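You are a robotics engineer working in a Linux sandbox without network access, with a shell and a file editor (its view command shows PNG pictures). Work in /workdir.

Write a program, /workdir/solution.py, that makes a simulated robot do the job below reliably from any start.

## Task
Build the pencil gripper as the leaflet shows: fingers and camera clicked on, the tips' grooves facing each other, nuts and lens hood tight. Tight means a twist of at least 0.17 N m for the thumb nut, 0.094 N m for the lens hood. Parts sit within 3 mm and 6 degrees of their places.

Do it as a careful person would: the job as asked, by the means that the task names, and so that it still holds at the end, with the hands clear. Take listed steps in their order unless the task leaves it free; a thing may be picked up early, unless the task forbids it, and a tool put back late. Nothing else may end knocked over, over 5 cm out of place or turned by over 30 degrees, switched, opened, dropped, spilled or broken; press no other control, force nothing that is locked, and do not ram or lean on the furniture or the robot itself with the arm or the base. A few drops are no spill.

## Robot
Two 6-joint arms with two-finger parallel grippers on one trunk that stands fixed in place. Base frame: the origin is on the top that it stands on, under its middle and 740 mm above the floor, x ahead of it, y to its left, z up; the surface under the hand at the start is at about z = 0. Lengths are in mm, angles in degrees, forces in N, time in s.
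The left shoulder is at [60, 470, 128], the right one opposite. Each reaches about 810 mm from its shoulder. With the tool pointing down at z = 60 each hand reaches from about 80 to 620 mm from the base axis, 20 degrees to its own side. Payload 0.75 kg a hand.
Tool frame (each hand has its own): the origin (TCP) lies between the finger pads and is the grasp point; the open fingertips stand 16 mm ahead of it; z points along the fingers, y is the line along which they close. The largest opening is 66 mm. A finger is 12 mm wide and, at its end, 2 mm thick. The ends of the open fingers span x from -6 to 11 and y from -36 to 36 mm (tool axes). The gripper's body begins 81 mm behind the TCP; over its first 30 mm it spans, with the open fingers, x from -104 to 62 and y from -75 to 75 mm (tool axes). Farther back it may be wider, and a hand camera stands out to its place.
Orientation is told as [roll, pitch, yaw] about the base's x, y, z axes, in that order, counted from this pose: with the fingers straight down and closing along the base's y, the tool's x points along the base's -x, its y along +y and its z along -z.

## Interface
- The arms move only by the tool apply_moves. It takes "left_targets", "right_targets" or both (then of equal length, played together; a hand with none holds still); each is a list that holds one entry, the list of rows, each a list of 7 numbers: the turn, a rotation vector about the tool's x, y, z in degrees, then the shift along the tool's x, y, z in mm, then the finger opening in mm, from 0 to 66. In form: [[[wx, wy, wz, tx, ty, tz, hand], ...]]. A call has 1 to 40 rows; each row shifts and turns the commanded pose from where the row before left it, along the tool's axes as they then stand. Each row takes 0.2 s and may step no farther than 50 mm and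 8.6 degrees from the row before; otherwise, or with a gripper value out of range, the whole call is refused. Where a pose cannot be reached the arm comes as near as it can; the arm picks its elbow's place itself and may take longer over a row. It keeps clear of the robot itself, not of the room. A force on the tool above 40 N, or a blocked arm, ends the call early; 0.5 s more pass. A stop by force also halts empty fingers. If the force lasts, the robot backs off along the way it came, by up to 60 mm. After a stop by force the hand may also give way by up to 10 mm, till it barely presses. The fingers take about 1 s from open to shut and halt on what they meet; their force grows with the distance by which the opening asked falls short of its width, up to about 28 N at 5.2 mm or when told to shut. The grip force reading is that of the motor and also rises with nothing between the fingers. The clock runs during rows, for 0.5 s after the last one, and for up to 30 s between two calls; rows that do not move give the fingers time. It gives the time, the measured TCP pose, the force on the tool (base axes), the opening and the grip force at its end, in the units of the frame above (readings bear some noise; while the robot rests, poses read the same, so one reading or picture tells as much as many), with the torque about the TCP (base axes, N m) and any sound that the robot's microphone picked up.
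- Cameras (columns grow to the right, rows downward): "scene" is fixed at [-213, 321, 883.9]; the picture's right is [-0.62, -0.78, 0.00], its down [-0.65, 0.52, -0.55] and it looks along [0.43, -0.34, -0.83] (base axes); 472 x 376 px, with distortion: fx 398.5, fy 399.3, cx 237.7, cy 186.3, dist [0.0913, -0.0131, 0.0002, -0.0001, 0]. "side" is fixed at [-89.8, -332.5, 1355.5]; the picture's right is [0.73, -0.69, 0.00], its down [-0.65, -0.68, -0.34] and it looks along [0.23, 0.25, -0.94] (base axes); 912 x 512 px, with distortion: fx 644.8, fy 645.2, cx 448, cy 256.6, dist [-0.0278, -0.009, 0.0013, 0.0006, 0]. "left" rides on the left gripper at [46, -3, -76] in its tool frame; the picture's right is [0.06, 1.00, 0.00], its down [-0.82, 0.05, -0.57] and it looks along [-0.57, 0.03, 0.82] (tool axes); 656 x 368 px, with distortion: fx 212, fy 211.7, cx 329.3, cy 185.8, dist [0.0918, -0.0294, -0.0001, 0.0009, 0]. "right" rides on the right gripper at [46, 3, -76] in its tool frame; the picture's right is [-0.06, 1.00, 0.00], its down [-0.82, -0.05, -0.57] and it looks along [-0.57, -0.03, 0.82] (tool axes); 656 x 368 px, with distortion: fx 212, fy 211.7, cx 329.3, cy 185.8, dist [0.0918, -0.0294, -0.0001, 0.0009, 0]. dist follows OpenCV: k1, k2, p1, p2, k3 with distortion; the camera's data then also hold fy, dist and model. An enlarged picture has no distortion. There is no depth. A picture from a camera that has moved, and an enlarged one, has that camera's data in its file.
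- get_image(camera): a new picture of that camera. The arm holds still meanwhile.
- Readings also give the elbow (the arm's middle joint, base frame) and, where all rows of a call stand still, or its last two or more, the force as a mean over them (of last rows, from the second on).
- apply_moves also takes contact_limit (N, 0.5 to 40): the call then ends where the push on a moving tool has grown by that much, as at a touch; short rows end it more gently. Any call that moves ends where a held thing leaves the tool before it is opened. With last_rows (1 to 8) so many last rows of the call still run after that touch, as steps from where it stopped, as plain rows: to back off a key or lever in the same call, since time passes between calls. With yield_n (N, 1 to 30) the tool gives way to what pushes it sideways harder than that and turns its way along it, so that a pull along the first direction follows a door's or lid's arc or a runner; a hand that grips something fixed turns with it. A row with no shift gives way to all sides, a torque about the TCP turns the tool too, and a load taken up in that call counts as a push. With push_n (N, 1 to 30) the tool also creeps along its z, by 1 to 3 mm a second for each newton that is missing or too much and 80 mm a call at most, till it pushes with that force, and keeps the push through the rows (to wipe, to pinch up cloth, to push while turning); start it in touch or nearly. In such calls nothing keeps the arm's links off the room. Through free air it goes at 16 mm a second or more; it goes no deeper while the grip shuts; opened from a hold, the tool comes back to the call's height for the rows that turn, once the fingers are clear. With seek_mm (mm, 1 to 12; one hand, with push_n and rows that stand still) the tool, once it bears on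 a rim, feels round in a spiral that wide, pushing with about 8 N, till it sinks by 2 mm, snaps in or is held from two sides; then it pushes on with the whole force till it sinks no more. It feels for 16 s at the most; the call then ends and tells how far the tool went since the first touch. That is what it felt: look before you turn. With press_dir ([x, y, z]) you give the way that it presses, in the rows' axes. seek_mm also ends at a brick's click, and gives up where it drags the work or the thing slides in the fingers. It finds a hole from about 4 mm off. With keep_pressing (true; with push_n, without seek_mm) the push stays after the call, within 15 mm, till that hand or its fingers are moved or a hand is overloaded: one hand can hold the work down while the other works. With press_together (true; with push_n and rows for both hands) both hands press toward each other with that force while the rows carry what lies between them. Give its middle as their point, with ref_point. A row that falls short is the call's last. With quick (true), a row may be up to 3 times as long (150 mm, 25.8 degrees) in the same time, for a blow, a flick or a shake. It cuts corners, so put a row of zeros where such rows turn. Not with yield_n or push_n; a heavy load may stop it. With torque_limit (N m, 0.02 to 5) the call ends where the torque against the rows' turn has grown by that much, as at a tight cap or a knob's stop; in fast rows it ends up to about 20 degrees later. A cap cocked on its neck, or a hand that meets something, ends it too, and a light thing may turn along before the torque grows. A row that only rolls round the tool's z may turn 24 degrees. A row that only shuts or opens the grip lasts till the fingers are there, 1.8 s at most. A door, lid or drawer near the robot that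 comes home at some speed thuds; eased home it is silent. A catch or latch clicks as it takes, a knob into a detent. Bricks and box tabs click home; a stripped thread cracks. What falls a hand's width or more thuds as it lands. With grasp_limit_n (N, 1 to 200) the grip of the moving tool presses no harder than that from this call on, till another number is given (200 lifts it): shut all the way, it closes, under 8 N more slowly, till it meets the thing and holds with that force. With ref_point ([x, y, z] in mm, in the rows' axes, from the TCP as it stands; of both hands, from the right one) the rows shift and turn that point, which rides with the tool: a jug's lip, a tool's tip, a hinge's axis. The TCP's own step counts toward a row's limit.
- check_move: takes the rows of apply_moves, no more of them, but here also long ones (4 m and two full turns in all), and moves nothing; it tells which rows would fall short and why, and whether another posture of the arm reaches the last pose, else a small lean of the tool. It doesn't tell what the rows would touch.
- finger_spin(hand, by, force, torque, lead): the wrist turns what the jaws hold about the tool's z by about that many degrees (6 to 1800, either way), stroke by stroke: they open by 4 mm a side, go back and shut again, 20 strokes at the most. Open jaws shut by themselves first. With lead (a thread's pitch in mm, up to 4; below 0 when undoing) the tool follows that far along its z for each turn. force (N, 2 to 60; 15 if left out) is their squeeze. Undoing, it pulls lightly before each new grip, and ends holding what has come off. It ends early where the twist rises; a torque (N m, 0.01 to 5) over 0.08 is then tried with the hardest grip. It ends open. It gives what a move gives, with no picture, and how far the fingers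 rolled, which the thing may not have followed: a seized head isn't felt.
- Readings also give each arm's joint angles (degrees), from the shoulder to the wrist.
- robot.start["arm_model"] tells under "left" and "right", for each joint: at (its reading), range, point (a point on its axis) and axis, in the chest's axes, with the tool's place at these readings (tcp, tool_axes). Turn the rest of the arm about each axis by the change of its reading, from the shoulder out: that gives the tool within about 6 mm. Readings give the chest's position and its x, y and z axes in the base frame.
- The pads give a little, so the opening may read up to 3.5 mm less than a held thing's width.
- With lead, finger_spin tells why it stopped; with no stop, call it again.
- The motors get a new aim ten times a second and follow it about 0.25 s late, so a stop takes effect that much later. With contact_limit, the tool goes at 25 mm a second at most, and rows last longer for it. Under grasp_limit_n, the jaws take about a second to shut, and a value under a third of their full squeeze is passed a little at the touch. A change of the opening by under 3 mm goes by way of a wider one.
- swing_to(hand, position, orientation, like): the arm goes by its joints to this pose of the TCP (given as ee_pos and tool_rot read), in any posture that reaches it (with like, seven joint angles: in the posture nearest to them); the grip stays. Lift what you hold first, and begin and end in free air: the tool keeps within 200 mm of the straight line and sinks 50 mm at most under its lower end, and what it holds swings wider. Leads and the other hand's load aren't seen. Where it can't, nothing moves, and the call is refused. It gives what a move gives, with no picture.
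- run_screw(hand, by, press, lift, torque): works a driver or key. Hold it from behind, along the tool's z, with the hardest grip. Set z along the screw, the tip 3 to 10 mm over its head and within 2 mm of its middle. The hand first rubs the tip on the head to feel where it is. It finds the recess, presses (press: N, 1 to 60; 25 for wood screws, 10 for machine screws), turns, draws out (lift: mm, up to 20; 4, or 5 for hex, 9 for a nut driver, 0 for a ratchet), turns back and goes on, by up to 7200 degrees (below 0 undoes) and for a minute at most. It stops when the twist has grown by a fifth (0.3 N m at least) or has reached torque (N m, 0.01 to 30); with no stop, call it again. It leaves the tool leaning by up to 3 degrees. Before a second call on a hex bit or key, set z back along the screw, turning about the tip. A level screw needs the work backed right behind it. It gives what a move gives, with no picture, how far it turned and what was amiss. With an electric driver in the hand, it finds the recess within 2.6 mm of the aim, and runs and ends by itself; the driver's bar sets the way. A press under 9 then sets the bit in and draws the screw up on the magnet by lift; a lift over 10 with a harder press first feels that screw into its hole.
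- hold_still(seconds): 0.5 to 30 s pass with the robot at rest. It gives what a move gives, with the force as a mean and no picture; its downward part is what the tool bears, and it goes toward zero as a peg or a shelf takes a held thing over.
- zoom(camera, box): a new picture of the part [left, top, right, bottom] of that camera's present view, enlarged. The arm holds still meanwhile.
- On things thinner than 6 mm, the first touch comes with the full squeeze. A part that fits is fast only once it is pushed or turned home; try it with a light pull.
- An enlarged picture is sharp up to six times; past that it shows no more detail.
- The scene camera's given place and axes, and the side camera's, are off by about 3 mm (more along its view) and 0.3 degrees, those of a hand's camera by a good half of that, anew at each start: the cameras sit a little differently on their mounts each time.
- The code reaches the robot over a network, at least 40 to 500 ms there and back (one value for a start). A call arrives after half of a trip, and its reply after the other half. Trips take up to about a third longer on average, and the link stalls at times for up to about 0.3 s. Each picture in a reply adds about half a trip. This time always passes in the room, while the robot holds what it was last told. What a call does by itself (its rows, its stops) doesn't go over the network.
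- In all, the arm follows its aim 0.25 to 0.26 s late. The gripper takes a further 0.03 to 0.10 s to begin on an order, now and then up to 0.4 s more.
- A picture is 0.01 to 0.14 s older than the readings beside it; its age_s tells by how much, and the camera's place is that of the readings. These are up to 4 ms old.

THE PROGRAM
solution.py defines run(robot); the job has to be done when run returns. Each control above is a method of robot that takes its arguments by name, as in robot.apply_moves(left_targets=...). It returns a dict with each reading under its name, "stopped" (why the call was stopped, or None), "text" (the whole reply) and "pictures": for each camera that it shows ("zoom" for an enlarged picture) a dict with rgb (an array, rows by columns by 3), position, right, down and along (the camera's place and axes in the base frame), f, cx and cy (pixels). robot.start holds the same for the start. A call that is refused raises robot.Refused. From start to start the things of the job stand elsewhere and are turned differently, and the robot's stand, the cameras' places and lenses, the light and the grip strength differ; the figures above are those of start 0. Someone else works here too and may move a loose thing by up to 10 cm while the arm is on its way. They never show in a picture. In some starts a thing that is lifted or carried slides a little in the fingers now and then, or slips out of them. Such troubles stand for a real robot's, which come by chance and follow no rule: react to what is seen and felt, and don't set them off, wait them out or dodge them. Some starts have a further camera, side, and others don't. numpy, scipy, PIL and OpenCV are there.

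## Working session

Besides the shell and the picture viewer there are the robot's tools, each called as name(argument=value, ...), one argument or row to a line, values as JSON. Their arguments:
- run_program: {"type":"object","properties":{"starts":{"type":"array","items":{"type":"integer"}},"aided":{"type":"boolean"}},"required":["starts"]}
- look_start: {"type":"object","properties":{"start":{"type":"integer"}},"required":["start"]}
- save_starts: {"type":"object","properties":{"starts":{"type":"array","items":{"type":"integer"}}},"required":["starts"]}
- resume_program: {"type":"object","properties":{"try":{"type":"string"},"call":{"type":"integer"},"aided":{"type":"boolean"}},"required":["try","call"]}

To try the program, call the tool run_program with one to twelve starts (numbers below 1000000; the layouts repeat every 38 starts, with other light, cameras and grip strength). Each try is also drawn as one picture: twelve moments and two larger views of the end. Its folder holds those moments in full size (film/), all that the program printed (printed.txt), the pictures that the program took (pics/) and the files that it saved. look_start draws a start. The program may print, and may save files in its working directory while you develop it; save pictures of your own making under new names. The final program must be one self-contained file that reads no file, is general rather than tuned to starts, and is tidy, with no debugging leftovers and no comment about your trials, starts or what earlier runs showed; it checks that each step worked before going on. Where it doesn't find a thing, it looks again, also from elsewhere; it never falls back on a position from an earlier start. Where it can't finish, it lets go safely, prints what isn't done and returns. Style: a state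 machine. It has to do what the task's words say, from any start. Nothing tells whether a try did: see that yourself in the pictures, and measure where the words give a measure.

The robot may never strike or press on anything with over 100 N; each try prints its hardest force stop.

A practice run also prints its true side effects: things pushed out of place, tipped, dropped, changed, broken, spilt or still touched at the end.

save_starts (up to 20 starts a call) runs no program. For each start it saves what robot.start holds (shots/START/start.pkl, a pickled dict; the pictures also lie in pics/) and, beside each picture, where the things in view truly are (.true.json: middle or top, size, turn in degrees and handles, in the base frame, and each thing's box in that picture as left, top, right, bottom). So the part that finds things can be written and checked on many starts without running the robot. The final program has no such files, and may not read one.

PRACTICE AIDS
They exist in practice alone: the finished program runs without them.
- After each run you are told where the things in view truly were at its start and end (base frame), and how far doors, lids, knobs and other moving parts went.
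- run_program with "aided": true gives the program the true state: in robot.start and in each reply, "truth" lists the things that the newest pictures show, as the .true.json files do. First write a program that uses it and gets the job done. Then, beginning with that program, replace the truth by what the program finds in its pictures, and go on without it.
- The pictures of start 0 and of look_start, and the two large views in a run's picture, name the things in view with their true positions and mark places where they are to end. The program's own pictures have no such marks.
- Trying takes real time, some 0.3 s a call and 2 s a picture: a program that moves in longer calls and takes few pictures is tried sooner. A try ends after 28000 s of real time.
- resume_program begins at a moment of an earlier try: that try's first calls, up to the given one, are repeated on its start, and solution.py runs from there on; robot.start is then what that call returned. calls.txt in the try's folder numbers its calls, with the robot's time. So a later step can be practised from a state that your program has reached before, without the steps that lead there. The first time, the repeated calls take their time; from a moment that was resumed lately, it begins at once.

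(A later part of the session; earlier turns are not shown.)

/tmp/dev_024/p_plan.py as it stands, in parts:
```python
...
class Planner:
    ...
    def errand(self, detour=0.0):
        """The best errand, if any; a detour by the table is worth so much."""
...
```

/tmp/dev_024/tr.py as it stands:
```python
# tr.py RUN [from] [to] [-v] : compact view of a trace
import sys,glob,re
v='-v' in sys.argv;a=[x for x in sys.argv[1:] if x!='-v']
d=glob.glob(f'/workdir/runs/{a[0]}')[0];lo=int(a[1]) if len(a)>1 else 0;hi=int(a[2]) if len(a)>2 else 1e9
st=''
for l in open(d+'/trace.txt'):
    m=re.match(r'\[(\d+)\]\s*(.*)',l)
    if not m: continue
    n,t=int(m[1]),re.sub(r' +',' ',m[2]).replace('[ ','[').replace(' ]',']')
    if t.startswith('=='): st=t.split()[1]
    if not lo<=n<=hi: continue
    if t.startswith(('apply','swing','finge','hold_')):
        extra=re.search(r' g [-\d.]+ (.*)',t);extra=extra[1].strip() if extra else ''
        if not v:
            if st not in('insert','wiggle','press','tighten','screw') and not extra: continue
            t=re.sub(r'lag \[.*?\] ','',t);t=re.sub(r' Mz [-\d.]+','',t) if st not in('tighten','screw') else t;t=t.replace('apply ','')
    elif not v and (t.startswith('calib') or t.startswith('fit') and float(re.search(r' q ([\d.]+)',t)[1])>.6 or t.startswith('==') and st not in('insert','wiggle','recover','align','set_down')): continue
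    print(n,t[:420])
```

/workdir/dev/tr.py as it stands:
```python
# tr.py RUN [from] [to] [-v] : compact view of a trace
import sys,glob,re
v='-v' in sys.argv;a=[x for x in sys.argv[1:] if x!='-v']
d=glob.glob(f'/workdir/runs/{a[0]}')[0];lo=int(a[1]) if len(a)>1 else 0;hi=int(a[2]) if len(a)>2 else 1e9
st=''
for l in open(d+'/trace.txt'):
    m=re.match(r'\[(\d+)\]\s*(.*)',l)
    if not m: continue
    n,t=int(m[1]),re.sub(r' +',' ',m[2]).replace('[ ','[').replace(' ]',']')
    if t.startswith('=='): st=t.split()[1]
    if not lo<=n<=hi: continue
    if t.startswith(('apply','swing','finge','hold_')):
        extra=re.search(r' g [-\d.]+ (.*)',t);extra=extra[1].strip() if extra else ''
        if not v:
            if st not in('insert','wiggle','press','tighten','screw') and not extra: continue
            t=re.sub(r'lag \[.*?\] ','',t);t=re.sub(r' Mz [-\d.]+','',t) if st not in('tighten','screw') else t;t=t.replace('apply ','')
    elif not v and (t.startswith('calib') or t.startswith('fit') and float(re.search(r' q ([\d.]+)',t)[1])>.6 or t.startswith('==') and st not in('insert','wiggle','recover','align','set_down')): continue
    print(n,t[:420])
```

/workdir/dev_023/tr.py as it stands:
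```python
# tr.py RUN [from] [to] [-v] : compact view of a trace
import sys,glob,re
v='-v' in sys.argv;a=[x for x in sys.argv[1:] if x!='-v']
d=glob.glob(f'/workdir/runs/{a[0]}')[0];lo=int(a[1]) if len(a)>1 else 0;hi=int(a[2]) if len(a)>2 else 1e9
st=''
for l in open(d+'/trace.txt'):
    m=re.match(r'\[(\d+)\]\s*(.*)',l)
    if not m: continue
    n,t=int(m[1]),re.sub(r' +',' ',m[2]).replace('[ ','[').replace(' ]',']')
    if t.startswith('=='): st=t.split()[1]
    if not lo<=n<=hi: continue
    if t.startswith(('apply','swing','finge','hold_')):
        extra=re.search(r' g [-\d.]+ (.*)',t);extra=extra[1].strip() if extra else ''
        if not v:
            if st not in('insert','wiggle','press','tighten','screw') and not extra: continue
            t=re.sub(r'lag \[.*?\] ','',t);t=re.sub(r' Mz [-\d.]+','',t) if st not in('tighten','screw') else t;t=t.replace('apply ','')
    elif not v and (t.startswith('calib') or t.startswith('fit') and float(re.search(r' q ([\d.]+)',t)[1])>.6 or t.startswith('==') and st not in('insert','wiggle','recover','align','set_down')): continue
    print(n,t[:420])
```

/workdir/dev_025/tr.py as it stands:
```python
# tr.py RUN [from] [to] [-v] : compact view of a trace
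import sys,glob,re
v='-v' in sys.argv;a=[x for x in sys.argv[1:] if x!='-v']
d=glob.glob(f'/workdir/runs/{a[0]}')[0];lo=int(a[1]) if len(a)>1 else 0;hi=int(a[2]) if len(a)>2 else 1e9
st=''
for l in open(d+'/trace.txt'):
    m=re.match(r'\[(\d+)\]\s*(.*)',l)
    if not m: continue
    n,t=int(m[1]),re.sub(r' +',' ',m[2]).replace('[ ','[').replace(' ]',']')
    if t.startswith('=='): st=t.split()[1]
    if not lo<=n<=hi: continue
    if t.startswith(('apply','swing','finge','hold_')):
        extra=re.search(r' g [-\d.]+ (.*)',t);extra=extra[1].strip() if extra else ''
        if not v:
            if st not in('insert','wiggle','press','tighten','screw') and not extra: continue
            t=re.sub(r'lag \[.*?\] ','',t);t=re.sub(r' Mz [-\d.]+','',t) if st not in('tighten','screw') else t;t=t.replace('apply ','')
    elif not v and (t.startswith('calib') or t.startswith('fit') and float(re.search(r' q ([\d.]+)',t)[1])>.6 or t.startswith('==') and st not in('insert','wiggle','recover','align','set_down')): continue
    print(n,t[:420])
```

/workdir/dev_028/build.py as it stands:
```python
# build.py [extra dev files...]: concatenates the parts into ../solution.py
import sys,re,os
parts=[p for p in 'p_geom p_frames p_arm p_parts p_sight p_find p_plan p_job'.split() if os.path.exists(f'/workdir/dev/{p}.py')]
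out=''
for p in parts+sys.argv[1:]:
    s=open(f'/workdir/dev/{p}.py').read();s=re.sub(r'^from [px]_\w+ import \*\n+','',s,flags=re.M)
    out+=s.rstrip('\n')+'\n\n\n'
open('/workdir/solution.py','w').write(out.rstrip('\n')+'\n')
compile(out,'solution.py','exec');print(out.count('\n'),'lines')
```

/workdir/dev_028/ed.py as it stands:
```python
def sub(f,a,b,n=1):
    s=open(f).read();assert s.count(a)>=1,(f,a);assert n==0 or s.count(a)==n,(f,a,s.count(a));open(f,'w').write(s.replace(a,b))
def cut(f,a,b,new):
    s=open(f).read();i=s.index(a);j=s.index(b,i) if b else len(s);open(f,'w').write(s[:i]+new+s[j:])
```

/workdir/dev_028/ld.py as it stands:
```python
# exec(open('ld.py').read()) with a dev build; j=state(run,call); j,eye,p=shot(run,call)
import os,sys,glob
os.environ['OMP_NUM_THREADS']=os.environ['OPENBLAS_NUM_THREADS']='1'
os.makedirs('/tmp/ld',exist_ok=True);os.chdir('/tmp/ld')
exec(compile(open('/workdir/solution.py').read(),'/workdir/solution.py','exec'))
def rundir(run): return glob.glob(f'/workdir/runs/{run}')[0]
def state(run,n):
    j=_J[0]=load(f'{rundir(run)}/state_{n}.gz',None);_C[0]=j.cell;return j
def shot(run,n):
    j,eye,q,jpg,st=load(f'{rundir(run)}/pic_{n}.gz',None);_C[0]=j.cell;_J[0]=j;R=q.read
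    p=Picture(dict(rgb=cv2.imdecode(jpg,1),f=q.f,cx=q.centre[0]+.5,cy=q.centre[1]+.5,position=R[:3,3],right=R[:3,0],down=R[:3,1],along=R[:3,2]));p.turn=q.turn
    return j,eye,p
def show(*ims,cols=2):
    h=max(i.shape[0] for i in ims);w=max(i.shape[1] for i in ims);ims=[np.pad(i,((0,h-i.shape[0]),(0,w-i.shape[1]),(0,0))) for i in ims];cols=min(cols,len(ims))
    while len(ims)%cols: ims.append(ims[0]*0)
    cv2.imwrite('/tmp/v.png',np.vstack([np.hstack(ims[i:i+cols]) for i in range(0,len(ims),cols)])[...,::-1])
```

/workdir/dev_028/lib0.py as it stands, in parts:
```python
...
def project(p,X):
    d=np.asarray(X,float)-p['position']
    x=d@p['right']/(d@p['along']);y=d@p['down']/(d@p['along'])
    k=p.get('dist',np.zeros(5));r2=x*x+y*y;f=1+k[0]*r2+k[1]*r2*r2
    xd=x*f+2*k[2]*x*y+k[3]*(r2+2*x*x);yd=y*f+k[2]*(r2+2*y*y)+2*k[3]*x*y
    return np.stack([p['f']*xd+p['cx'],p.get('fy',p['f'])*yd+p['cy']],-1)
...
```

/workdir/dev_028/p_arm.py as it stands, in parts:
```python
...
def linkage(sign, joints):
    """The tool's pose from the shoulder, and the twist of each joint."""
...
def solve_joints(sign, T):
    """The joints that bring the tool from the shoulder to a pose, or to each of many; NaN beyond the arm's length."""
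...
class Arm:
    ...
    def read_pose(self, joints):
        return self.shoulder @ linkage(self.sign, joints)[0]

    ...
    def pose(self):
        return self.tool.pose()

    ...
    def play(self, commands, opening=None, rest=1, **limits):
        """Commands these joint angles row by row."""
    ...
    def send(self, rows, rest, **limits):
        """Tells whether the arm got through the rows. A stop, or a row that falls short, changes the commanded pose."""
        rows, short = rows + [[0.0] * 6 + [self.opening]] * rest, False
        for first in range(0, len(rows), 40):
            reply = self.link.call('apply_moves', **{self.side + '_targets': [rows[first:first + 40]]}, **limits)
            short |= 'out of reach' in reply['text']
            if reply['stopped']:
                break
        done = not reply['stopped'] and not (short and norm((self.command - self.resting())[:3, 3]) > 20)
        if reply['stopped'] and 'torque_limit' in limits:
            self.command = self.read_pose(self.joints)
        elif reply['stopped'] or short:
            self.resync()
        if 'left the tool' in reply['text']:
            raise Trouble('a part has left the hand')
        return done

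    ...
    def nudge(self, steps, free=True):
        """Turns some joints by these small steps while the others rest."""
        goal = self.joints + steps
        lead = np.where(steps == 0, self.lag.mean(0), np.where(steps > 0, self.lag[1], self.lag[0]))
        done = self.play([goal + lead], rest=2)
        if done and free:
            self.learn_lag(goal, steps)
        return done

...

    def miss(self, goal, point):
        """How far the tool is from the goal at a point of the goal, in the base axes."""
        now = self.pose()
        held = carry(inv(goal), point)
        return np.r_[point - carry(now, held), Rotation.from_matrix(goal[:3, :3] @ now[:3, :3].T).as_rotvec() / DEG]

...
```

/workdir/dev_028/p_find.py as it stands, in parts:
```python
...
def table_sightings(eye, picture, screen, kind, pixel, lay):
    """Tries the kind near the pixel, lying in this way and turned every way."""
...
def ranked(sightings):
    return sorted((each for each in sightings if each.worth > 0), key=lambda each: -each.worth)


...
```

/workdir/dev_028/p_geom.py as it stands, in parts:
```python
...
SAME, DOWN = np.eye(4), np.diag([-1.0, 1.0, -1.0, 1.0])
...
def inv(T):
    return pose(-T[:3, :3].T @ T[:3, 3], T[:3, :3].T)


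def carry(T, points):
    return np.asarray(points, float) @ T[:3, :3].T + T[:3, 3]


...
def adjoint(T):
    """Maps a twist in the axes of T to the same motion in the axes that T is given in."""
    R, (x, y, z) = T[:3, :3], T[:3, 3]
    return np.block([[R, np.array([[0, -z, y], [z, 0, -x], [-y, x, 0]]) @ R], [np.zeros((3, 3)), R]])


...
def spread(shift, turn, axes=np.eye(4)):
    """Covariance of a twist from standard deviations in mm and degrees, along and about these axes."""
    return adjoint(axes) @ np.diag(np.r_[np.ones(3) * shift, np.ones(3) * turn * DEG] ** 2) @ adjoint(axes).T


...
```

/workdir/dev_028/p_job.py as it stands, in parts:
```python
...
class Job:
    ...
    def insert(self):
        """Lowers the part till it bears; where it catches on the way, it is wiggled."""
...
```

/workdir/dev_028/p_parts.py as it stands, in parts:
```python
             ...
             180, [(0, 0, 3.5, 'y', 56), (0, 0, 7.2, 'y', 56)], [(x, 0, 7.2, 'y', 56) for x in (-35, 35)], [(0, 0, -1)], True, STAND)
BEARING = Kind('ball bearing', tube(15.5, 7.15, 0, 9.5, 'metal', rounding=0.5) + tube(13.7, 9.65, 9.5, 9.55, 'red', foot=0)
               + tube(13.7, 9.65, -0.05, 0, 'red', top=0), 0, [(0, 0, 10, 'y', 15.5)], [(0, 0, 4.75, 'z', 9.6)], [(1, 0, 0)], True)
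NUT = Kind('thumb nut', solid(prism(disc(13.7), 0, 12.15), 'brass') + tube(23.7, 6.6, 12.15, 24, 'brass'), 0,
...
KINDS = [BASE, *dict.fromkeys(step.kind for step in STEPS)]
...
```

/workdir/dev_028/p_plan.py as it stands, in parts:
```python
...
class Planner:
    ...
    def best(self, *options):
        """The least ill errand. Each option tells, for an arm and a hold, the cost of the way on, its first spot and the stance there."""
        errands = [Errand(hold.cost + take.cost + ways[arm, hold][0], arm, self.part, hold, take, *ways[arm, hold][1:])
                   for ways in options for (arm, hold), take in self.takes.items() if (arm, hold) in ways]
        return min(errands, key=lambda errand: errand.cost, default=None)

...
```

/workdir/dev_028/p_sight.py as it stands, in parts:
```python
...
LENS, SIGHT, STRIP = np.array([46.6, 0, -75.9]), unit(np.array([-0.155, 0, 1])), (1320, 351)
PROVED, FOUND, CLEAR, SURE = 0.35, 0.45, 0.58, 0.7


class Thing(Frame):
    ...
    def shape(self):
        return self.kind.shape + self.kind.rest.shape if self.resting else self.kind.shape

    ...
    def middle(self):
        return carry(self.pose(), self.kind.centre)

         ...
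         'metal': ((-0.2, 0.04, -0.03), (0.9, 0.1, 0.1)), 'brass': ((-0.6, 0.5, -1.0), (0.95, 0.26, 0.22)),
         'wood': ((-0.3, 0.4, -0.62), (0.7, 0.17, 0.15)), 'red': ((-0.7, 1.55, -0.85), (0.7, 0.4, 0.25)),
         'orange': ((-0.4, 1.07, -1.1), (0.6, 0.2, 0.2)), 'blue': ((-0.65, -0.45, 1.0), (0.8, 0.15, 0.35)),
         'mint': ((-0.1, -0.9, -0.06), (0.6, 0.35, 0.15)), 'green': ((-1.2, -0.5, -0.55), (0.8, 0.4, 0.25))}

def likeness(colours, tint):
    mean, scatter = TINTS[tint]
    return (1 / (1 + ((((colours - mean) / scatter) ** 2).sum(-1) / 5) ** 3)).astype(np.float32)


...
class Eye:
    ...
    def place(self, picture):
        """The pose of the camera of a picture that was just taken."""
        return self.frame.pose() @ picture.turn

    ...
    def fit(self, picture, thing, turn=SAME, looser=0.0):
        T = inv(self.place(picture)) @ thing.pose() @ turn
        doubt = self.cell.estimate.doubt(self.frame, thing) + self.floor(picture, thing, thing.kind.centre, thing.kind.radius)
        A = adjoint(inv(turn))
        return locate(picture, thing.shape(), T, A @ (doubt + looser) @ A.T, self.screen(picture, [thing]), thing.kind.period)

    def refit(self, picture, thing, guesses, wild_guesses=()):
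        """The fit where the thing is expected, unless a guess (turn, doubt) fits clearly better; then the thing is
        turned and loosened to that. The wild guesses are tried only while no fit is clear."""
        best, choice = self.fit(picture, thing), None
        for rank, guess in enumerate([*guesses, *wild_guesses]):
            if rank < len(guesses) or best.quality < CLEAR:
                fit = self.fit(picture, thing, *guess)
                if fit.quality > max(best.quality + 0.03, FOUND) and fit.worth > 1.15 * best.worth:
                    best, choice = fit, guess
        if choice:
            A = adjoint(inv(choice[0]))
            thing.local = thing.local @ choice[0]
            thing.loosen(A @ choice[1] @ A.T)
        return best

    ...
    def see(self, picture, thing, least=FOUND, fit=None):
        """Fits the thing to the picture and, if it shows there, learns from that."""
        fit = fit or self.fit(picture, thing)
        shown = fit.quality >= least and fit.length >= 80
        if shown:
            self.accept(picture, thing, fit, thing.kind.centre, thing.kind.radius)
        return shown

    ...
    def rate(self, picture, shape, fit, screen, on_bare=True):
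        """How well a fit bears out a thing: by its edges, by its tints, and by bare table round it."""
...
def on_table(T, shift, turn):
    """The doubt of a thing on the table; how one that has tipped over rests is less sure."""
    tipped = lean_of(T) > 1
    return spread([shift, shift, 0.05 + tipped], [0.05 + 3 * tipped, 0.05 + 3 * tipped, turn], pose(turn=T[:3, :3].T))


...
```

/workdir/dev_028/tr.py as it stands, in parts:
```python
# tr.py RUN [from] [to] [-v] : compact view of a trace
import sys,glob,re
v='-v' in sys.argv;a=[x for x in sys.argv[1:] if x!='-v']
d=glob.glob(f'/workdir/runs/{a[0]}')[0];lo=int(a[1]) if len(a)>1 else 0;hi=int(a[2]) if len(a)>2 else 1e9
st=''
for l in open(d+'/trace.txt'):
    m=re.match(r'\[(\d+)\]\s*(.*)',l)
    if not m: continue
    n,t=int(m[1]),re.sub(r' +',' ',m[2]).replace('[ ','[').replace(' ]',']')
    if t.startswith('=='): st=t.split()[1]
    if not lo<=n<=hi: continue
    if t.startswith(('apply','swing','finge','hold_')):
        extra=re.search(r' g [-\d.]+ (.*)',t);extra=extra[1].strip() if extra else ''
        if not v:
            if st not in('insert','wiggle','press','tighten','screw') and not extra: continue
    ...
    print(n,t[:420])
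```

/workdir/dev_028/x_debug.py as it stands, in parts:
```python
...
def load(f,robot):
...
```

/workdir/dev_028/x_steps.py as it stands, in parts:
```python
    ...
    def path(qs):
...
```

```bash
cd /workdir/dev; cat > /tmp/ik2.py <<'E'
import sys;sys.path.insert(0,'/workdir/dev')
from p_arm import *
import pickle
np.set_printoptions(precision=2,suppress=True,linewidth=200,formatter={'float':'{:6.2f}'.format})
L=pickle.load(open('/workdir/runs/030_start32/ik.pkl','rb'));q0=np.array([59.1,49.6,34.2,-6.2,96.,54.1])
for tag,name,qc,q,F,Fm,M,t,text,st in L:
    if not any(tag.startswith(a+' ') for a in sys.argv[1:]): continue
    T,tw=linkage(1,q);J=adjoint(pose(-T[:3,3]))@tw
    tau=J[:3].T@np.array(Fm or F)/1000+J[3:].T@np.array(M)
    print('%-15s'%tag,name[:5],'cmd',(qc-q0)[[1,2,4]],'q',(q-q0)[[1,2,4]],'lag',(qc-q)[[1,2,4]],'tau',tau[[1,2,4]],'z %.1f'%(T[2,3]+128.2),'t',t)
E
python /tmp/ik2.py 'rows 0' 'rows 3' 'rows 6' 'rows 7' 'rows 8' 'rows 9' 'swing 11'
```

```text
rows 0 sync     swing cmd [ -0.61   0.32  -0.13] q [  0.58   0.01   0.42] lag [ -1.19   0.31  -0.55] tau [  2.67   4.12   3.36] z 105.1 t 11.8
rows 0 settle   apply cmd [ -2.07  -0.27  -0.78] q [  0.60  -0.50  -0.50] lag [ -2.68   0.23  -0.29] tau [  1.62   1.19   0.37] z 107.6 t 13.1
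rows 0 settle   apply cmd [ -1.98  -0.77   0.24] q [  0.62  -1.58   0.81] lag [ -2.60   0.81  -0.58] tau [  2.63   2.80   1.81] z 112.8 t 14.2
rows 0 settle   apply cmd [  0.75  -1.85   0.42] q [  1.21  -0.83   0.16] lag [ -0.45  -1.02   0.26] tau [ -0.61  -0.09   0.40] z 103.2 t 15.4
rows 0 settle   apply cmd [ -1.89  -1.10   0.14] q [  0.38   0.38  -0.62] lag [ -2.26  -1.48   0.77] tau [ -1.57  -3.90  -3.77] z 105.1 t 16.6
rows 0 settle   apply cmd [ -2.46   0.11  -0.85] q [  0.34   0.39  -0.69] lag [ -2.80  -0.28  -0.16] tau [ -0.19  -1.88  -2.19] z 105.4 t 17.8
rows 0 settle   apply cmd [ -2.62   0.11  -0.71] q [  0.32   0.33  -0.67] lag [ -2.94  -0.22  -0.04] tau [  0.64  -0.93  -1.64] z 105.8 t 19.1
rows 0 settle   apply cmd [ -2.73   0.06  -0.70] q [  0.01   0.41  -0.70] lag [ -2.73  -0.35   0.01] tau [ -1.40  -3.64  -3.57] z 108.6 t 20.2
rows 0 grip     apply cmd [ -1.49   0.14  -0.73] q [ -0.10   1.20  -1.20] lag [ -1.38  -1.06   0.47] tau [  0.55  -0.08  -0.51] z 105.6 t 21.0
rows 0 grip     apply cmd [ -1.49   0.14  -0.73] q [ -0.10   0.59  -0.71] lag [ -1.39  -0.45  -0.01] tau [  2.24   2.74   1.85] z 108.7 t 22.6
rows 0 grip     apply cmd [ -1.49   0.14  -0.73] q [ -0.10   0.60  -0.70] lag [ -1.38  -0.46  -0.02] tau [  0.24   0.15   0.07] z 108.7 t 24.2
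rows 0 roll     apply cmd [ -1.49   0.14  -0.73] q [ -0.12   0.68  -0.90] lag [ -1.36  -0.55   0.17] tau [ -0.72  -0.87  -0.63] z 108.5 t 26.0
rows 0 roll     apply cmd [ -1.49   0.14  -0.73] q [ -0.17   0.79  -0.93] lag [ -1.31  -0.65   0.20] tau [ -1.42  -2.20  -1.74] z 108.4 t 27.4
rows 0 roll     apply cmd [ -1.49   0.14  -0.73] q [ -0.16   0.81  -0.92] lag [ -1.33  -0.68   0.20] tau [ -1.16  -1.92  -1.55] z 108.2 t 28.8
rows 3 sync     swing cmd [ -2.26   1.21  -1.26] q [ -0.77   1.67  -1.35] lag [ -1.50  -0.46   0.10] tau [  2.58   3.27   2.26] z 109.8 t 53.7
rows 3 settle   apply cmd [ -3.60   1.39  -1.22] q [ -0.83   1.79  -1.22] lag [ -2.77  -0.39  -0.00] tau [ -1.17  -3.29  -3.23] z 109.8 t 54.9
rows 3 settle   apply cmd [ -2.33   1.51  -1.39] q [ -0.88   2.41  -1.60] lag [ -1.45  -0.90   0.21] tau [ -1.87  -3.36  -2.78] z 107.3 t 56.1
rows 3 settle   apply cmd [ -4.00   2.13  -1.86] q [ -1.70   3.31  -2.41] lag [ -2.30  -1.17   0.54] tau [ -0.46  -2.68  -2.83] z 110.5 t 57.3
rows 3 settle   apply cmd [ -3.13   3.03  -2.58] q [ -1.78   4.01  -2.80] lag [ -1.35  -0.98   0.22] tau [  0.53   0.11  -0.32] z 107.7 t 58.5
rows 3 settle   apply cmd [ -4.71   3.73  -3.14] q [ -1.81   3.97  -2.82] lag [ -2.90  -0.24  -0.32] tau [  1.72   0.63  -0.47] z 108.1 t 59.7
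rows 3 settle   apply cmd [ -4.80   3.70  -3.21] q [ -1.88   3.98  -3.03] lag [ -2.92  -0.28  -0.18] tau [  1.22  -0.07  -0.81] z 108.8 t 60.9
rows 3 grip     apply cmd [ -3.41   3.71  -3.10] q [ -1.88   3.61  -2.90] lag [ -1.53   0.10  -0.20] tau [  2.68   3.71   2.65] z 110.8 t 61.7
rows 3 grip     apply cmd [ -3.41   3.71  -3.10] q [ -1.87   3.49  -2.84] lag [ -1.54   0.21  -0.26] tau [  2.45   3.58   2.65] z 111.3 t 62.9
rows 3 grip     apply cmd [ -3.41   3.71  -3.10] q [ -1.81   2.87  -2.43] lag [ -1.60   0.83  -0.67] tau [  2.44   3.77   2.91] z 113.9 t 64.3
rows 3 roll     apply cmd [ -3.41   3.71  -3.10] q [ -1.82   3.60  -2.89] lag [ -1.59   0.11  -0.21] tau [  2.40   3.35   2.38] z 110.2 t 66.1
rows 3 roll     apply cmd [ -3.41   3.71  -3.10] q [ -1.84   3.58  -2.89] lag [ -1.58   0.13  -0.21] tau [  1.22   1.69   1.26] z 110.5 t 67.5
rows 3 roll     apply cmd [ -3.41   3.71  -3.10] q [ -1.85   3.46  -2.81] lag [ -1.56   0.24  -0.29] tau [  0.42   0.64   0.46] z 111.2 t 69.0
rows 6 sync     swing cmd [ -1.10  -1.29   0.99] q [  0.71  -1.02   1.07] lag [ -1.80  -0.27  -0.08] tau [ -0.16  -0.74  -0.78] z 109.5 t 92.5
rows 6 settle   apply cmd [ -2.46  -1.30   1.18] q [  0.71  -1.72   1.67] lag [ -3.16   0.42  -0.50] tau [  2.43   1.79   0.56] z 113.0 t 93.7
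rows 6 grip     apply cmd [ -1.15  -1.99   1.59] q [  0.76  -2.24   1.77] lag [ -1.91   0.25  -0.18] tau [  1.76   2.05   1.41] z 115.2 t 94.7
rows 6 grip     apply cmd [ -1.15  -1.99   1.59] q [  0.81  -3.17   2.52] lag [ -1.96   1.18  -0.93] tau [  2.37   3.38   2.78] z 119.5 t 95.8
rows 6 grip     apply cmd [ -1.15  -1.99   1.59] q [  0.67  -1.84   1.55] lag [ -1.82  -0.15   0.04] tau [ -0.93  -1.62  -1.38] z 114.0 t 97.2
rows 6 roll     apply cmd [ -1.15  -1.99   1.59] q [  0.71  -2.42   1.98] lag [ -1.85   0.43  -0.38] tau [  1.56   2.03   1.48] z 116.7 t 99.0
rows 6 roll     apply cmd [ -1.15  -1.99   1.59] q [  0.69  -2.38   1.93] lag [ -1.84   0.39  -0.34] tau [ -0.54  -0.87  -0.70] z 116.6 t 100.6
rows 6 roll     apply cmd [ -1.15  -1.99   1.59] q [  0.70  -2.50   2.01] lag [ -1.85   0.51  -0.42] tau [  1.59   1.86   1.34] z 117.1 t 102.0
rows 7 sync     swing cmd [ -1.16  -2.77   1.93] q [  0.63  -1.58   1.29] lag [ -1.78  -1.19   0.65] tau [ -1.75  -3.67  -3.49] z 113.1 t 102.8
rows 7 settle   apply cmd [ -1.23  -1.86   1.36] q [  0.64  -1.50   1.36] lag [ -1.86  -0.36   0.00] tau [  1.53   1.44   0.73] z 112.5 t 104.0
rows 7 grip     apply cmd [ -1.22  -1.78   1.28] q [  0.61  -1.51   1.37] lag [ -1.83  -0.27  -0.09] tau [  2.12   2.41   1.61] z 112.7 t 104.8
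rows 7 grip     apply cmd [ -1.22  -1.78   1.28] q [  0.62  -1.60   1.39] lag [ -1.84  -0.18  -0.11] tau [  2.11   2.32   1.48] z 113.1 t 106.0
rows 7 grip     apply cmd [ -1.22  -1.78   1.28] q [  0.57  -1.22   1.09] lag [ -1.79  -0.56   0.19] tau [ -0.90  -1.96  -1.83] z 111.7 t 107.4
rows 7 roll     apply cmd [ -1.22  -1.78   1.28] q [  0.54  -0.80   0.89] lag [ -1.76  -0.97   0.40] tau [  2.07   2.05   1.21] z 109.8 t 109.3
rows 7 roll     apply cmd [ -1.22  -1.78   1.28] q [  0.51  -0.83   0.87] lag [ -1.73  -0.95   0.41] tau [ -0.11  -0.99  -1.12] z 110.2 t 110.7
rows 7 roll     apply cmd [ -1.22  -1.78   1.28] q [  0.59  -2.02   1.67] lag [ -1.81   0.24  -0.39] tau [  2.88   3.38   2.35] z 115.6 t 112.0
rows 8 sync     swing cmd [ -1.27  -2.30   1.60] q [  0.55  -1.90   1.57] lag [ -1.82  -0.40   0.02] tau [  1.11   0.95   0.47] z 115.4 t 112.9
rows 8 settle   apply cmd [  0.28  -2.18   0.82] q [  0.47  -1.01   0.20] lag [ -0.20  -1.17   0.62] tau [ -2.11  -2.08  -1.15] z 111.7 t 114.1
rows 8 grip     apply cmd [ -1.29  -1.28   0.18] q [  0.50  -1.04   0.44] lag [ -1.79  -0.24  -0.27] tau [  0.49   0.13  -0.21] z 111.6 t 114.9
rows 8 grip     apply cmd [ -1.29  -1.28   0.18] q [  0.52  -1.11   0.47] lag [ -1.81  -0.18  -0.29] tau [  0.55   0.16  -0.21] z 111.7 t 116.0
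rows 8 grip     apply cmd [ -1.29  -1.28   0.18] q [  0.43  -0.27   0.01] lag [ -1.72  -1.01   0.17] tau [ -0.01  -0.85  -1.08] z 108.3 t 117.6
rows 8 roll     apply cmd [ -1.29  -1.28   0.18] q [  0.39  -0.72   0.08] lag [ -1.68  -0.57   0.10] tau [ -1.17  -2.47  -2.29] z 111.0 t 119.4
rows 8 roll     apply cmd [ -1.29  -1.28   0.18] q [  0.37  -0.61  -0.19] lag [ -1.66  -0.67   0.37] tau [ -1.94  -3.22  -2.71] z 110.7 t 121.0
rows 8 roll     apply cmd [ -1.29  -1.28   0.18] q [  0.32  -0.02  -0.43] lag [ -1.61  -1.27   0.61] tau [ -2.04  -3.63  -3.13] z 108.0 t 122.4
rows 9 sync     swing cmd [ -1.44  -0.29  -0.46] q [  0.38  -0.68   0.12] lag [ -1.82   0.39  -0.58] tau [  2.24   3.09   2.35] z 110.9 t 123.2
rows 9 settle   apply cmd [ -2.82  -0.96   0.98] q [  0.32  -0.69   0.70] lag [ -3.15  -0.27   0.28] tau [  1.23  -0.12  -1.08] z 111.3 t 124.4
rows 9 settle   apply cmd [ -2.88  -0.96   1.08] q [  0.00  -0.62   0.86] lag [ -2.88  -0.35   0.22] tau [  1.03  -0.44  -1.15] z 114.1 t 125.6
rows 9 grip     apply cmd [ -1.76  -0.89   0.91] q [  0.08  -1.31   1.29] lag [ -1.84   0.42  -0.39] tau [  2.43   3.35   2.58] z 117.0 t 126.4
rows 9 grip     apply cmd [ -1.76  -0.89   0.91] q [  0.09  -1.46   1.33] lag [ -1.85   0.56  -0.43] tau [  2.46   3.37   2.60] z 117.6 t 127.6
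rows 9 grip     apply cmd [ -1.76  -0.89   0.91] q [  0.04  -1.01   0.96] lag [ -1.80   0.11  -0.05] tau [ -1.08  -1.59  -1.21] z 115.8 t 129.0
rows 9 roll     apply cmd [ -1.76  -0.89   0.91] q [  0.07  -1.23   1.37] lag [ -1.83   0.34  -0.46] tau [  2.09   2.86   2.17] z 116.7 t 130.8
rows 9 roll     apply cmd [ -1.76  -0.89   0.91] q [  0.03  -1.18   1.31] lag [ -1.79   0.29  -0.40] tau [  0.84   0.89   0.55] z 116.8 t 132.3
rows 9 roll     apply cmd [ -1.76  -0.89   0.91] q [  0.03  -1.28   1.30] lag [ -1.79   0.39  -0.39] tau [ -0.42  -0.61  -0.41] z 117.3 t 133.8
swing 11 sync   swing cmd [ -2.36   0.98  -0.83] q [ -0.73   1.28  -0.61] lag [ -1.63  -0.30  -0.22] tau [  1.04   0.72   0.24] z 111.6 t 308.9
swing 11 settle swing cmd [ -2.37   0.97  -1.68] q [ -0.69   0.72  -0.69] lag [ -1.68   0.25  -0.99] tau [  2.00   3.02   2.53] z 114.1 t 309.8
swing 11 grip   apply cmd [ -2.32   0.40  -1.01] q [ -0.71   0.79  -1.29] lag [ -1.61  -0.39   0.29] tau [  0.43  -0.36  -0.82] z 114.0 t 310.6
swing 11 grip   apply cmd [ -2.32   0.40  -1.01] q [ -0.72   0.80  -1.28] lag [ -1.61  -0.40   0.28] tau [  0.06  -0.50  -0.75] z 114.0 t 311.8
swing 11 grip   apply cmd [ -2.32   0.40  -1.01] q [ -0.78   0.90  -1.31] lag [ -1.55  -0.49   0.31] tau [ -0.23  -0.95  -1.09] z 114.1 t 313.3
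swing 11 roll   apply cmd [ -2.32   0.40  -1.01] q [ -0.80   1.39  -1.32] lag [ -1.53  -0.98   0.31] tau [  2.26   2.26   1.23] z 111.7 t 315.1
swing 11 roll   apply cmd [ -2.32   0.40  -1.01] q [ -0.77   1.11  -1.10] lag [ -1.55  -0.71   0.09] tau [  2.38   2.68   1.67] z 113.0 t 316.7
swing 11 roll   apply cmd [ -2.32   0.40  -1.01] q [ -0.76   0.07  -0.60] lag [ -1.57   0.33  -0.41] tau [  2.86   3.68   2.66] z 118.3 t 318.1
```

```bash
cd /workdir/dev
grep -n 'MOUNTED\|recover' ../runs/028_start25/trace.txt | head -9 | cut -c1-170; python tr.py 028_start25 150 290 | cut -c1-170 | head -90
```

```text
96:[104]    MOUNTED driver board [ 0.39 -0.31  0.02 -0.13 -0.03 -0.02] base [328.29  95.09   0.  ] -90.87
163:[141]    MOUNTED motor [ 0.47  0.99  0.08 -0.48  2.37 -1.97] base [328.1   95.23   0.  ] -90.84
170:[144] == recover 2 cpu 72 the light ring is not where it was
245:[201]    MOUNTED light ring [0.26 0.3  0.03 0.01 0.08 0.09] base [327.86  95.4    0.01] -90.84
304:[236]    MOUNTED motor shell [ 0.07  0.13  0.01  0.17 -0.04  0.14] base [327.91  95.22   0.01] -90.85
347:[261] == recover 4 cpu 99 the jaw guide does not go in
391:[285]    MOUNTED jaw guide [ 0.3  -0.01  0.03 -0.04 -0.06 -0.08] base [327.94  95.27   0.  ] -90.86
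478:[331]    MOUNTED pinion [ 1.02  0.57  0.07 -0.12 -0.13  0.63] base [328.07  95.18   0.  ] -90.89
575:[390]    MOUNTED toothed jaw [ 0.24 -0.11  0.03 -0.32  0.02 -0.12] base [328.49  95.26  -0.  ] -90.83
152 guesses 5s []
157 guesses 5s []
162 SIGHTED light ring lay 0 [169. 277. 4.] up [-0. 0. 1.] score 0.87 q 0.87
162 things [('ring', 169, 276, 0.87)]
162 plan left light ring [169. 277. 0.] tilt 0 cost 0.5 lean 0 w 56.0 open 66.0 64 yaw -84 
166 plan left light ring [169. 277. 0.] tilt 0 cost 0.0 lean 0 w 56.0 open 66.0 64 yaw -84 
176 == align 2 cpu 91
187 == insert 2 cpu 92
187 part vs seat [-0.1 -0.58 61.02 -0.6 1.09 0.07] in hand [-0.55 0.01 -0.33 0.1 0.07 0.34]
188 l 6 [327.6 91.9 97.7] F [4.9 -7.7 1.3] h 79.0 w 54.7 g 32.2 
189 l 6 [327.7 92.5 87.8] F [1.3 -1.2 3.] h 69.1 w 54.7 g 33.0 
190 l 6 [327.9 92.1 78.9] F [1.7 -1.6 3.2] h 60.1 w 54.7 g 33.1 
191 l 6 [328. 91.7 70.2] F [1.4 -1.4 3.6] h 51.5 w 54.7 g 32.7 
192 l 6 [327.9 91.8 61.7] F [1.5 -1.3 3.2] h 43.0 w 54.7 g 32.8 
193 l 6 [327.8 91.5 52.7] F [0.8 -1.4 3.3] h 34.0 w 54.7 g 33.0 
194 l 6 [328.2 91.5 46.4] F [0.4 -2.7 14.] h 27.7 w 54.7 g 32.9 
194 part vs seat [0.27 0.36 -0.34 -0.23 0.12 0.01] in hand [-0.55 0.01 -0.33 0.1 0.07 0.34]
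195 l 5 [328.1 91.6 46.2] F [0.5 -0.8 18.3] h 27.5 w 54.7 g 32.9 
195 part vs seat [0.29 0.27 -0.49 -0.07 0.06 0.04] in hand [-0.55 0.01 -0.33 0.1 0.07 0.34]
201 proof 0.87
201 MOUNTED light ring [0.26 0.3 0.03 0.01 0.08 0.09] base [327.86 95.4 0.01] -90.84
201 plan left motor shell [418. 189. -0.] tilt 0 cost 0.5 lean 0 w 56.0 open 66.0 64 yaw -50 
205 plan left motor shell [418. 189. -0.] tilt 0 cost 0.0 lean 0 w 56.0 open 66.0 64 yaw -50 
217 == align 3 cpu 95
222 == insert 3 cpu 96
222 part vs seat [-0.3 -0.26 52.81 -0.63 1.17 -0.03] in hand [0.16 0. 0.81 0.14 -0.14 0.13]
223 l 6 [328.1 91.8 104.1] F [6.2 -9.4 0.] h 78.9 w 55.1 g 32.8 
224 l 6 [328.3 92.1 98.6] F [1.4 -2.6 2.9] h 73.4 w 55.1 g 33.4 
225 l 6 [328.1 92. 90.5] F [1.1 -1.2 3.5] h 65.3 w 55.1 g 33.0 
226 l 6 [327.9 92.2 82.5] F [1.4 -1.6 3.1] h 57.3 w 55.1 g 32.9 
227 l 6 [327.6 93. 73.4] F [1.6 -2.3 3.3] h 48.3 w 55.1 g 32.8 
228 l 6 [327.6 93. 65.6] F [1.4 -1.2 3.1] h 40.4 w 55.1 g 32.6 
229 l 6 [327.7 92.6 61.4] F [1.4 -1.8 13.1] h 36.2 w 55.1 g 33.3 
229 part vs seat [-0.26 -0.09 0.19 0.16 -0.04 0.01] in hand [0.16 0. 0.81 0.14 -0.14 0.13]
230 l 5 [327.9 92.2 61.3] F [1.7 -2.6 16.7] h 36.1 w 55.1 g 32.8 
230 part vs seat [0.32 0.06 0.14 0.22 -0.37 0.02] in hand [0.16 0. 0.81 0.14 -0.14 0.13]
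236 proof 0.73
236 MOUNTED motor shell [0.07 0.13 0.01 0.17 -0.04 0.14] base [327.91 95.22 0.01] -90.85
236 plan left jaw guide [279. 424. -0.] tilt 0 cost 0.9 lean 0 w 56.0 open 66 64 yaw -81 
240 plan left jaw guide [279. 424. 0.] tilt 0 cost 0.4 lean 0 w 56.0 open 66 64 yaw -81 
250 fit left base q 0.00 n 0 f 212 moved [0. 0. 0. 0. 0. 0.] 
250 fit left motor shell q 0.00 n 0 f 212 moved [0. 0. 0. 0. 0. 0.] 
250 == align 4 cpu 99
252 fit left base q 0.00 n 0 f 212 moved [0.35 0.32 -0.12 -0.01 0.01 -0.03] 
252 fit left motor shell q 0.00 n 0 f 212 moved [0. 0. 0. 0. 0. 0.] 
253 == insert 4 cpu 99
253 part vs seat [-0.32 -0.62 28.32 -0.76 1.05 0.11] in hand [0.04 0. -0.7 0.24 -0.23 0.36]
254 l 6 [327.7 92. 106.3] F [3.5 -6.3 7.8] h 85.6 w 55.8 g 32.7 
255 l 6 [328. 92.1 106.4] F [-2.3 2.1 17.6] h 85.7 w 55.8 g 33.2 
255 == wiggle 4 cpu 99 2.0
256 l 20 [328. 92.6 106.1] F [2.7 -5.7 3.5] h 85.4 w 55.8 g 32.9 
257 l 6 [328.1 92.1 106.1] F [1. -1.5 19.] h 85.4 w 55.8 g 32.9 
257 == wiggle 4 cpu 99 3.0
258 l 20 [328.2 92.1 106.1] F [3.2 -6.4 4.3] h 85.4 w 55.8 g 33.0 
259 l 6 [328.2 92.2 106.1] F [-0.8 1.2 19.5] h 85.4 w 55.8 g 32.7 
259 == wiggle 4 cpu 99 4.0
260 l 20 [328.1 92. 106.5] F [2.8 -5.4 4.9] h 85.8 w 55.8 g 33.1 
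261 l 6 [328.1 92.2 106.4] F [-1.7 3.3 16.5] h 85.7 w 55.8 g 33.1 
261 == recover 4 cpu 99 the jaw guide does not go in
268 fit left base q 0.00 n 0 f 212 moved [0. 0. 0. 0. 0. 0.] 
268 fit left motor shell q 0.00 n 0 f 212 moved [0. 0. 0. 0. 0. 0.] 
268 == align 4 cpu 100
270 fit left base q 0.60 n 53 f 212 moved [0.02 0.23 0.01 -0.01 -0. -0.02] 
270 fit left motor shell q 0.00 n 0 f 212 moved [0. 0. 0. 0. 0. 0.] 
271 == insert 4 cpu 101
271 part vs seat [-0.21 -0.33 29.96 -0.72 0.72 0.05] in hand [0.06 -0.01 -0.74 0.17 -0.28 0.34]
272 l 6 [327.6 92. 106.3] F [5.4 -7.7 4.8] h 85.5 w 55.8 g 33.0 
273 l 6 [328. 92.1 106.4] F [-0.6 0.2 19.] h 85.6 w 55.8 g 33.0 
273 == wiggle 4 cpu 101 2.0
274 l 20 [327.9 92.7 106.2] F [4.8 -8.5 4.1] h 85.5 w 55.8 g 32.6 
275 l 6 [327.9 92.2 106.3] F [1. -0.4 19.5] h 85.5 w 55.8 g 32.9 
275 == wiggle 4 cpu 101 3.0
276 l 20 [327.7 92.8 100.3] F [5.9 -9. -0.7] h 79.6 w 55.8 g 32.6 
277 l 6 [328.3 92.5 90.5] F [1.3 -1.1 2.4] h 69.8 w 55.8 g 32.9 
278 l 6 [327.6 92.3 80.6] F [1.7 -1.5 3.9] h 59.9 w 55.8 g 33.3 
278 part vs seat [-0.19 -0.46 -0.13 -0.26 0.27 -0.05] in hand [0.06 -0.01 -0.74 0.17 -0.28 0.34]
279 l 5 [327.5 92.3 80.5] F [2.3 -3.5 16.1] h 59.7 w 55.8 g 33.1 
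279 part vs seat [0.05 -0.42 -0.28 0.06 -0.19 -0.05] in hand [0.06 -0.01 -0.74 0.17 -0.28 0.34]
285 proof 0.62
285 MOUNTED jaw guide [0.3 -0.01 0.03 -0.04 -0.06 -0.08] base [327.94 95.27 0.] -90.86
285 plan left pinion [448. 61. 0.] tilt 0 cost 2.0 lean 8 w 26.8 open 40.8 32.8 yaw -58 
289 plan left pinion [448. 61. 0.] tilt 0 cost 1.5 lean 8 w 26.8 open 40.8 32.8 yaw -58 
```

```bash
cd /workdir/dev; cat > /tmp/e1.py <<'E'
from ed import *
# --- arm
sub('p_arm.py','''        if reply['stopped'] and 'torque_limit' in limits:
            self.command = self.read_pose(self.joints)
        elif reply['stopped'] or short:
''','''        if reply['stopped'] or short:
''')
sub('p_arm.py','''        """Turns some joints by these small steps while the others rest."""
        goal = self.joints + steps
        lead = np.where(steps == 0, self.lag.mean(0), np.where(steps > 0, self.lag[1], self.lag[0]))
''','''        """Turns some joints by these small steps while the others rest; on the work, the shoulder rests as heavily as it can."""
        goal, idle = self.joints + steps, self.lag.mean(0)
        idle[1] = idle[1] if free else self.lag[1, 1]
        lead = np.where(steps == 0, idle, np.where(steps > 0, self.lag[1], self.lag[0]))
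''')
sub('p_arm.py','''    def miss(self, goal, point):''','''    def bear(self, heavily, opening=None):
        """Commands the shoulder alone to rest, or to bear on the work so that the tool never pulls at it."""
        q = solve_joints(self.sign, inv(self.shoulder) @ self.command)
        q[1] = self.joints[1] + (self.lag[1, 1] + 0.25 if heavily else self.lag[:, 1].mean())
        self.play([q], rest=0)
        if opening is not None:
            self.play([], opening, rest=3)

    def miss(self, goal, point):''')
# --- tints
sub('p_sight.py',"""'red': ((-0.7, 1.55, -0.85), (0.7, 0.4, 0.25)),
         'orange'""","""'red': ((-0.7, 1.85, -1.03), (0.7, 0.22, 0.16)),
         'seal': ((-0.7, 1.55, -0.85), (0.7, 0.4, 0.25)), 'orange'""")
sub('p_parts.py',"9.55, 'red'","9.55, 'seal'");sub('p_parts.py',"-0.05, 0, 'red'","-0.05, 0, 'seal'")
sub('p_sight.py',"fit.quality > max(best.quality + 0.03, FOUND) and fit.worth > 1.15 * best.worth:","fit.quality > max(best.quality + 0.03, FOUND) and fit.length >= LEAST_EDGE and fit.worth > 1.15 * best.worth:")
sub('p_sight.py',"fit.length >= 80","fit.length >= LEAST_EDGE")
sub('p_sight.py',"PROVED, FOUND, CLEAR, SURE = 0.35, 0.45, 0.58, 0.7\n","PROVED, FOUND, CLEAR, SURE, LEAST_EDGE = 0.35, 0.45, 0.58, 0.7, 80\n")
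E
python /tmp/e1.py; grep -n "'red'" p_*.py; sed -n '/^TINTS/,/^$/p' p_sight.py; grep -n 'tip\b\|post' ../runs/028_start34/trace.txt | grep -i 'plan\|recover\|fit .* grooved' | head -20 | cut -c1-170
```

```text
p_parts.py:71:    return (block(14.4, 18.1, 0, 15.7, 'red', rounding=0.6, top=0)
p_parts.py:72:            + solid([np.insert(head, 1, y, axis=1) for y in (9.2, -9.2)], 'red', rounding=0.3))
p_parts.py:117:BEARING = Kind('ball bearing', tube(15.5, 7.15, 0, 9.5, 'metal', rounding=0.5) + tube(13.7, 9.65, 9.5, 9.55, 'red', foot=0)
p_parts.py:118:               + tube(13.7, 9.65, -0.05, 0, 'red', top=0), 0, [(0, 0, 10, 'y', 15.5)], [(0, 0, 4.75, 'z', 9.6)], [(1, 0, 0)], True)
p_sight.py:40:         'wood': ((-0.3, 0.4, -0.62), (0.7, 0.17, 0.15)), 'red': ((-0.7, 1.55, -0.85), (0.7, 0.4, 0.25)),
TINTS = {'table': ((-0.2, 0.0, 0.0), (0.45, 0.08, 0.08)), 'white': ((0.25, 0.05, -0.08), (0.3, 0.1, 0.1)),
         'black': ((-1.8, 0.06, -0.08), (0.55, 0.17, 0.17)), 'grey': ((-0.6, 0.03, -0.01), (0.7, 0.1, 0.1)),
         'metal': ((-0.2, 0.04, -0.03), (0.9, 0.1, 0.1)), 'brass': ((-0.6, 0.5, -1.0), (0.95, 0.26, 0.22)),
         'wood': ((-0.3, 0.4, -0.62), (0.7, 0.17, 0.15)), 'red': ((-0.7, 1.55, -0.85), (0.7, 0.4, 0.25)),
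         'orange': ((-0.4, 1.07, -1.1), (0.6, 0.2, 0.2)), 'blue': ((-0.65, -0.45, 1.0), (0.8, 0.15, 0.35)),
         'mint': ((-0.1, -0.9, -0.06), (0.6, 0.35, 0.15)), 'green': ((-1.2, -0.5, -0.55), (0.8, 0.4, 0.25))}

229:[185]   fit left grooved tip q 0.54 n 542 f 363 moved [ 0.26  0.03 -0.63  1.73  1.14  1.85] score 0.42
339:[250]   fit right grooved tip q 0.76 n 848 f 645 moved [ 0.1   0.42  1.1   0.9   0.01 -0.19] score 0.41
1042:[691]    plan left grooved tip [400. 191.   0.] tilt 0 cost 1.5 lean 8 w 18.3 open 32.3 26.3  yaw 168 
1058:[704]   fit left grooved tip q 0.62 n 753 f 614 moved [-5.66 -9.19  1.99 -4.09  9.57 -0.25] 
1060:[705]    plan left grooved tip [393. 183.   9.] tilt 81 cost 11.2 lean 90 w 18.3 open 32.3 32.3  yaw -7 RELAY [228.   8.   7.]
1071:[715] == recover 14 cpu 146 the grip on the grooved tip is not as wide as it should be
1087:[729]   fit left grooved tip q 0.83 n 616 f 844 moved [-0.41  0.06 -0.38  0.24  2.3  -0.06] score 0.73
1092:[729]    plan left grooved tip [403. 172.  27.] tilt 6 cost 16.0 lean 40 w 18.3 open 32.3 32.3  yaw 81 RELAY [190. -10.   7.]
1095:[732]   fit left grooved tip q 0.77 n 749 f 704 moved [ 0.13  0.9   3.06  1.52 -1.71 -0.23] 
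1097:[733]    plan left grooved tip [404. 172.  26.] tilt 7 cost 15.6 lean 40 w 18.3 open 32.3 32.3  yaw 81 RELAY [190. -10.   7.]
1105:[740]   fit left grooved tip q 0.68 n 730 f 603 moved [  1.92   0.67  -0.27   1.77 -20.32   0.19] 
1108:[740]    plan left grooved tip [405. 175.  47.] tilt 27 cost 100.0 lean 20 w 18.3 open None None  yaw 81 
1128:[755]    plan left grooved tip [172.   4.  -5.] tilt 11 cost 1.2 lean 8 w 18.3 open 32.3 26.3  yaw 180 
1133:[759]   fit left grooved tip q 0.74 n 687 f 687 moved [-7.3  -1.62  0.13 -3.67 16.48 -1.03] 
1135:[760]    plan left grooved tip [165.   2.  -4.] tilt 27 cost 1.5 lean 24 w 18.3 open 32.3 26.3  yaw 180 
1143:[767]   fit left grooved tip q 0.72 n 1075 f 659 moved [ 0.41 -0.04  0.51  0.9  -1.21 -0.12] 
1149:[771]   fit left grooved tip q 0.78 n 421 f 430 moved [-2.67  0.18 -1.9  -0.68  4.46  0.  ] 
1156:[774]   fit left grooved tip q 0.85 n 335 f 212 moved [ 2.29  0.02  0.27  0.3  -4.74 -0.05] 
1162:[776]   fit left grooved tip q 0.68 n 743 f 765 moved [-0.19  0.17  0.09  0.34  0.74  0.29] 
1167:[778]   fit left grooved tip q 0.67 n 749 f 764 moved [ 0.29  0.17  0.47  0.44 -0.27 -0.06] Traceback (most recent call last):
  File "/tmp/e1.py", line 1, in <module>
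    from ed import *
ModuleNotFoundError: No module named 'ed'
```

```bash
cd /workdir/dev; export PYTHONPATH=/workdir/dev; python /tmp/e1.py; cat > /tmp/e2.py <<'E'
from ed import *
cut('p_sight.py',"TINTS = {","\n\n\ndef likeness","""TINTS = {'table': ((-0.2, 0.0, 0.0), (0.45, 0.08, 0.08)), 'white': ((0.25, 0.05, -0.08), (0.3, 0.1, 0.1)),
         'black': ((-1.8, 0.06, -0.08), (0.55, 0.17, 0.17)), 'grey': ((-0.6, 0.03, -0.01), (0.7, 0.1, 0.1)),
         'metal': ((-0.2, 0.04, -0.03), (0.9, 0.1, 0.1)), 'brass': ((-0.6, 0.5, -1.0), (0.95, 0.26, 0.22)),
         'wood': ((-0.3, 0.4, -0.62), (0.7, 0.17, 0.15)), 'red': ((-0.7, 1.85, -1.03), (0.7, 0.22, 0.16)),
         'orange': ((-0.4, 1.07, -1.1), (0.6, 0.2, 0.2)), 'blue': ((-0.65, -0.45, 1.0), (0.8, 0.15, 0.35)),
         'mint': ((-0.1, -0.9, -0.06), (0.6, 0.35, 0.15)), 'green': ((-1.2, -0.5, -0.55), (0.8, 0.4, 0.25)),
         'seal': ((-0.7, 1.55, -0.85), (0.7, 0.4, 0.25))}""")
E
python /tmp/e2.py; python build.py x_debug; grep -n "'seal'" p_*.py | cut -c1-80; cat > /tmp/cf.py <<'E'
exec(open('/workdir/dev/ld.py').read())
# rival kinds at confirm pictures
import re,time
for run in sys.argv[1:]:
    L=open(rundir(run)+'/trace.txt').read().split('\n')
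    for f in sorted(glob.glob(rundir(run)+'/pic_*.gz'),key=lambda f:int(f.split('_')[-1][:-3])):
        n=int(f.split('_')[-1][:-3]);j,eye,q,jpg,st=load(f,None)
        if st!='approach': continue
        j,eye,p=shot(run,n);part=j.errand.part
        if part not in j.cell.things: continue
        kind=part.kind;looser=spread(3,6,pose(kind.centre)) if part.propped else on_table(part.pose(),6,10)
        fit,screen=eye.refit(p,part,[(SAME,looser)]),eye.screen(p,[part]);sc=eye.rate(p,part.shape(),fit,screen,not part.propped)
        out='%s %d %s survey %.2f close %.2f q %.2f worth %.1f'%(run,n,kind.name,part.score,sc,fit.quality,(sc-FOUND)*np.sqrt(fit.length))
        if sc<SURE:
            pixel=p.project(carry(inv(eye.place(p)),part.middle()));t=time.time()
            r=ranked(e for k in KINDS if .5<k.radius/kind.radius<2 for e in table_sightings(eye,p,screen,k,pixel,k.lays[0]))
            out+=' | %.1fs '%(time.time()-t)+str([(e.kind.name,round(float(e.score),2),round(float(e.worth),1)) for e in r[:3]])
            print(out)
E
(python /tmp/cf.py 028_start34 028_start29 > /tmp/o1.txt 2>&1 &  python /tmp/cf.py 028_start30 028_start31 028_start36 028_start17 > /tmp/o2.txt 2>&1; wait; cat /tmp/o1.txt /tmp/o2.txt)
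```

```text
2606 lines
p_parts.py:117:BEARING = Kind('ball bearing', tube(15.5, 7.15, 0, 9.5, 'metal', 
p_parts.py:118:               + tube(13.7, 9.65, -0.05, 0, 'seal', top=0), 0, [(
p_sight.py:43:         'seal': ((-0.7, 1.55, -0.85), (0.7, 0.4, 0.25))}
Traceback (most recent call last):
  File "/tmp/cf.py", line 1, in <module>
    exec(open('/workdir/dev/ld.py').read())
    ~~~~^^^^^^^^^^^^^^^^^^^^^^^^^^^^^^^^^^^
  File "<string>", line 5, in <module>
  File "/workdir/solution.py", line 7, in <module>
    import cv2
ModuleNotFoundError: No module named 'cv2'
Traceback (most recent call last):
  File "/tmp/cf.py", line 1, in <module>
    exec(open('/workdir/dev/ld.py').read())
    ~~~~^^^^^^^^^^^^^^^^^^^^^^^^^^^^^^^^^^^
  File "<string>", line 5, in <module>
  File "/workdir/solution.py", line 7, in <module>
    import cv2
ModuleNotFoundError: No module named 'cv2'
```

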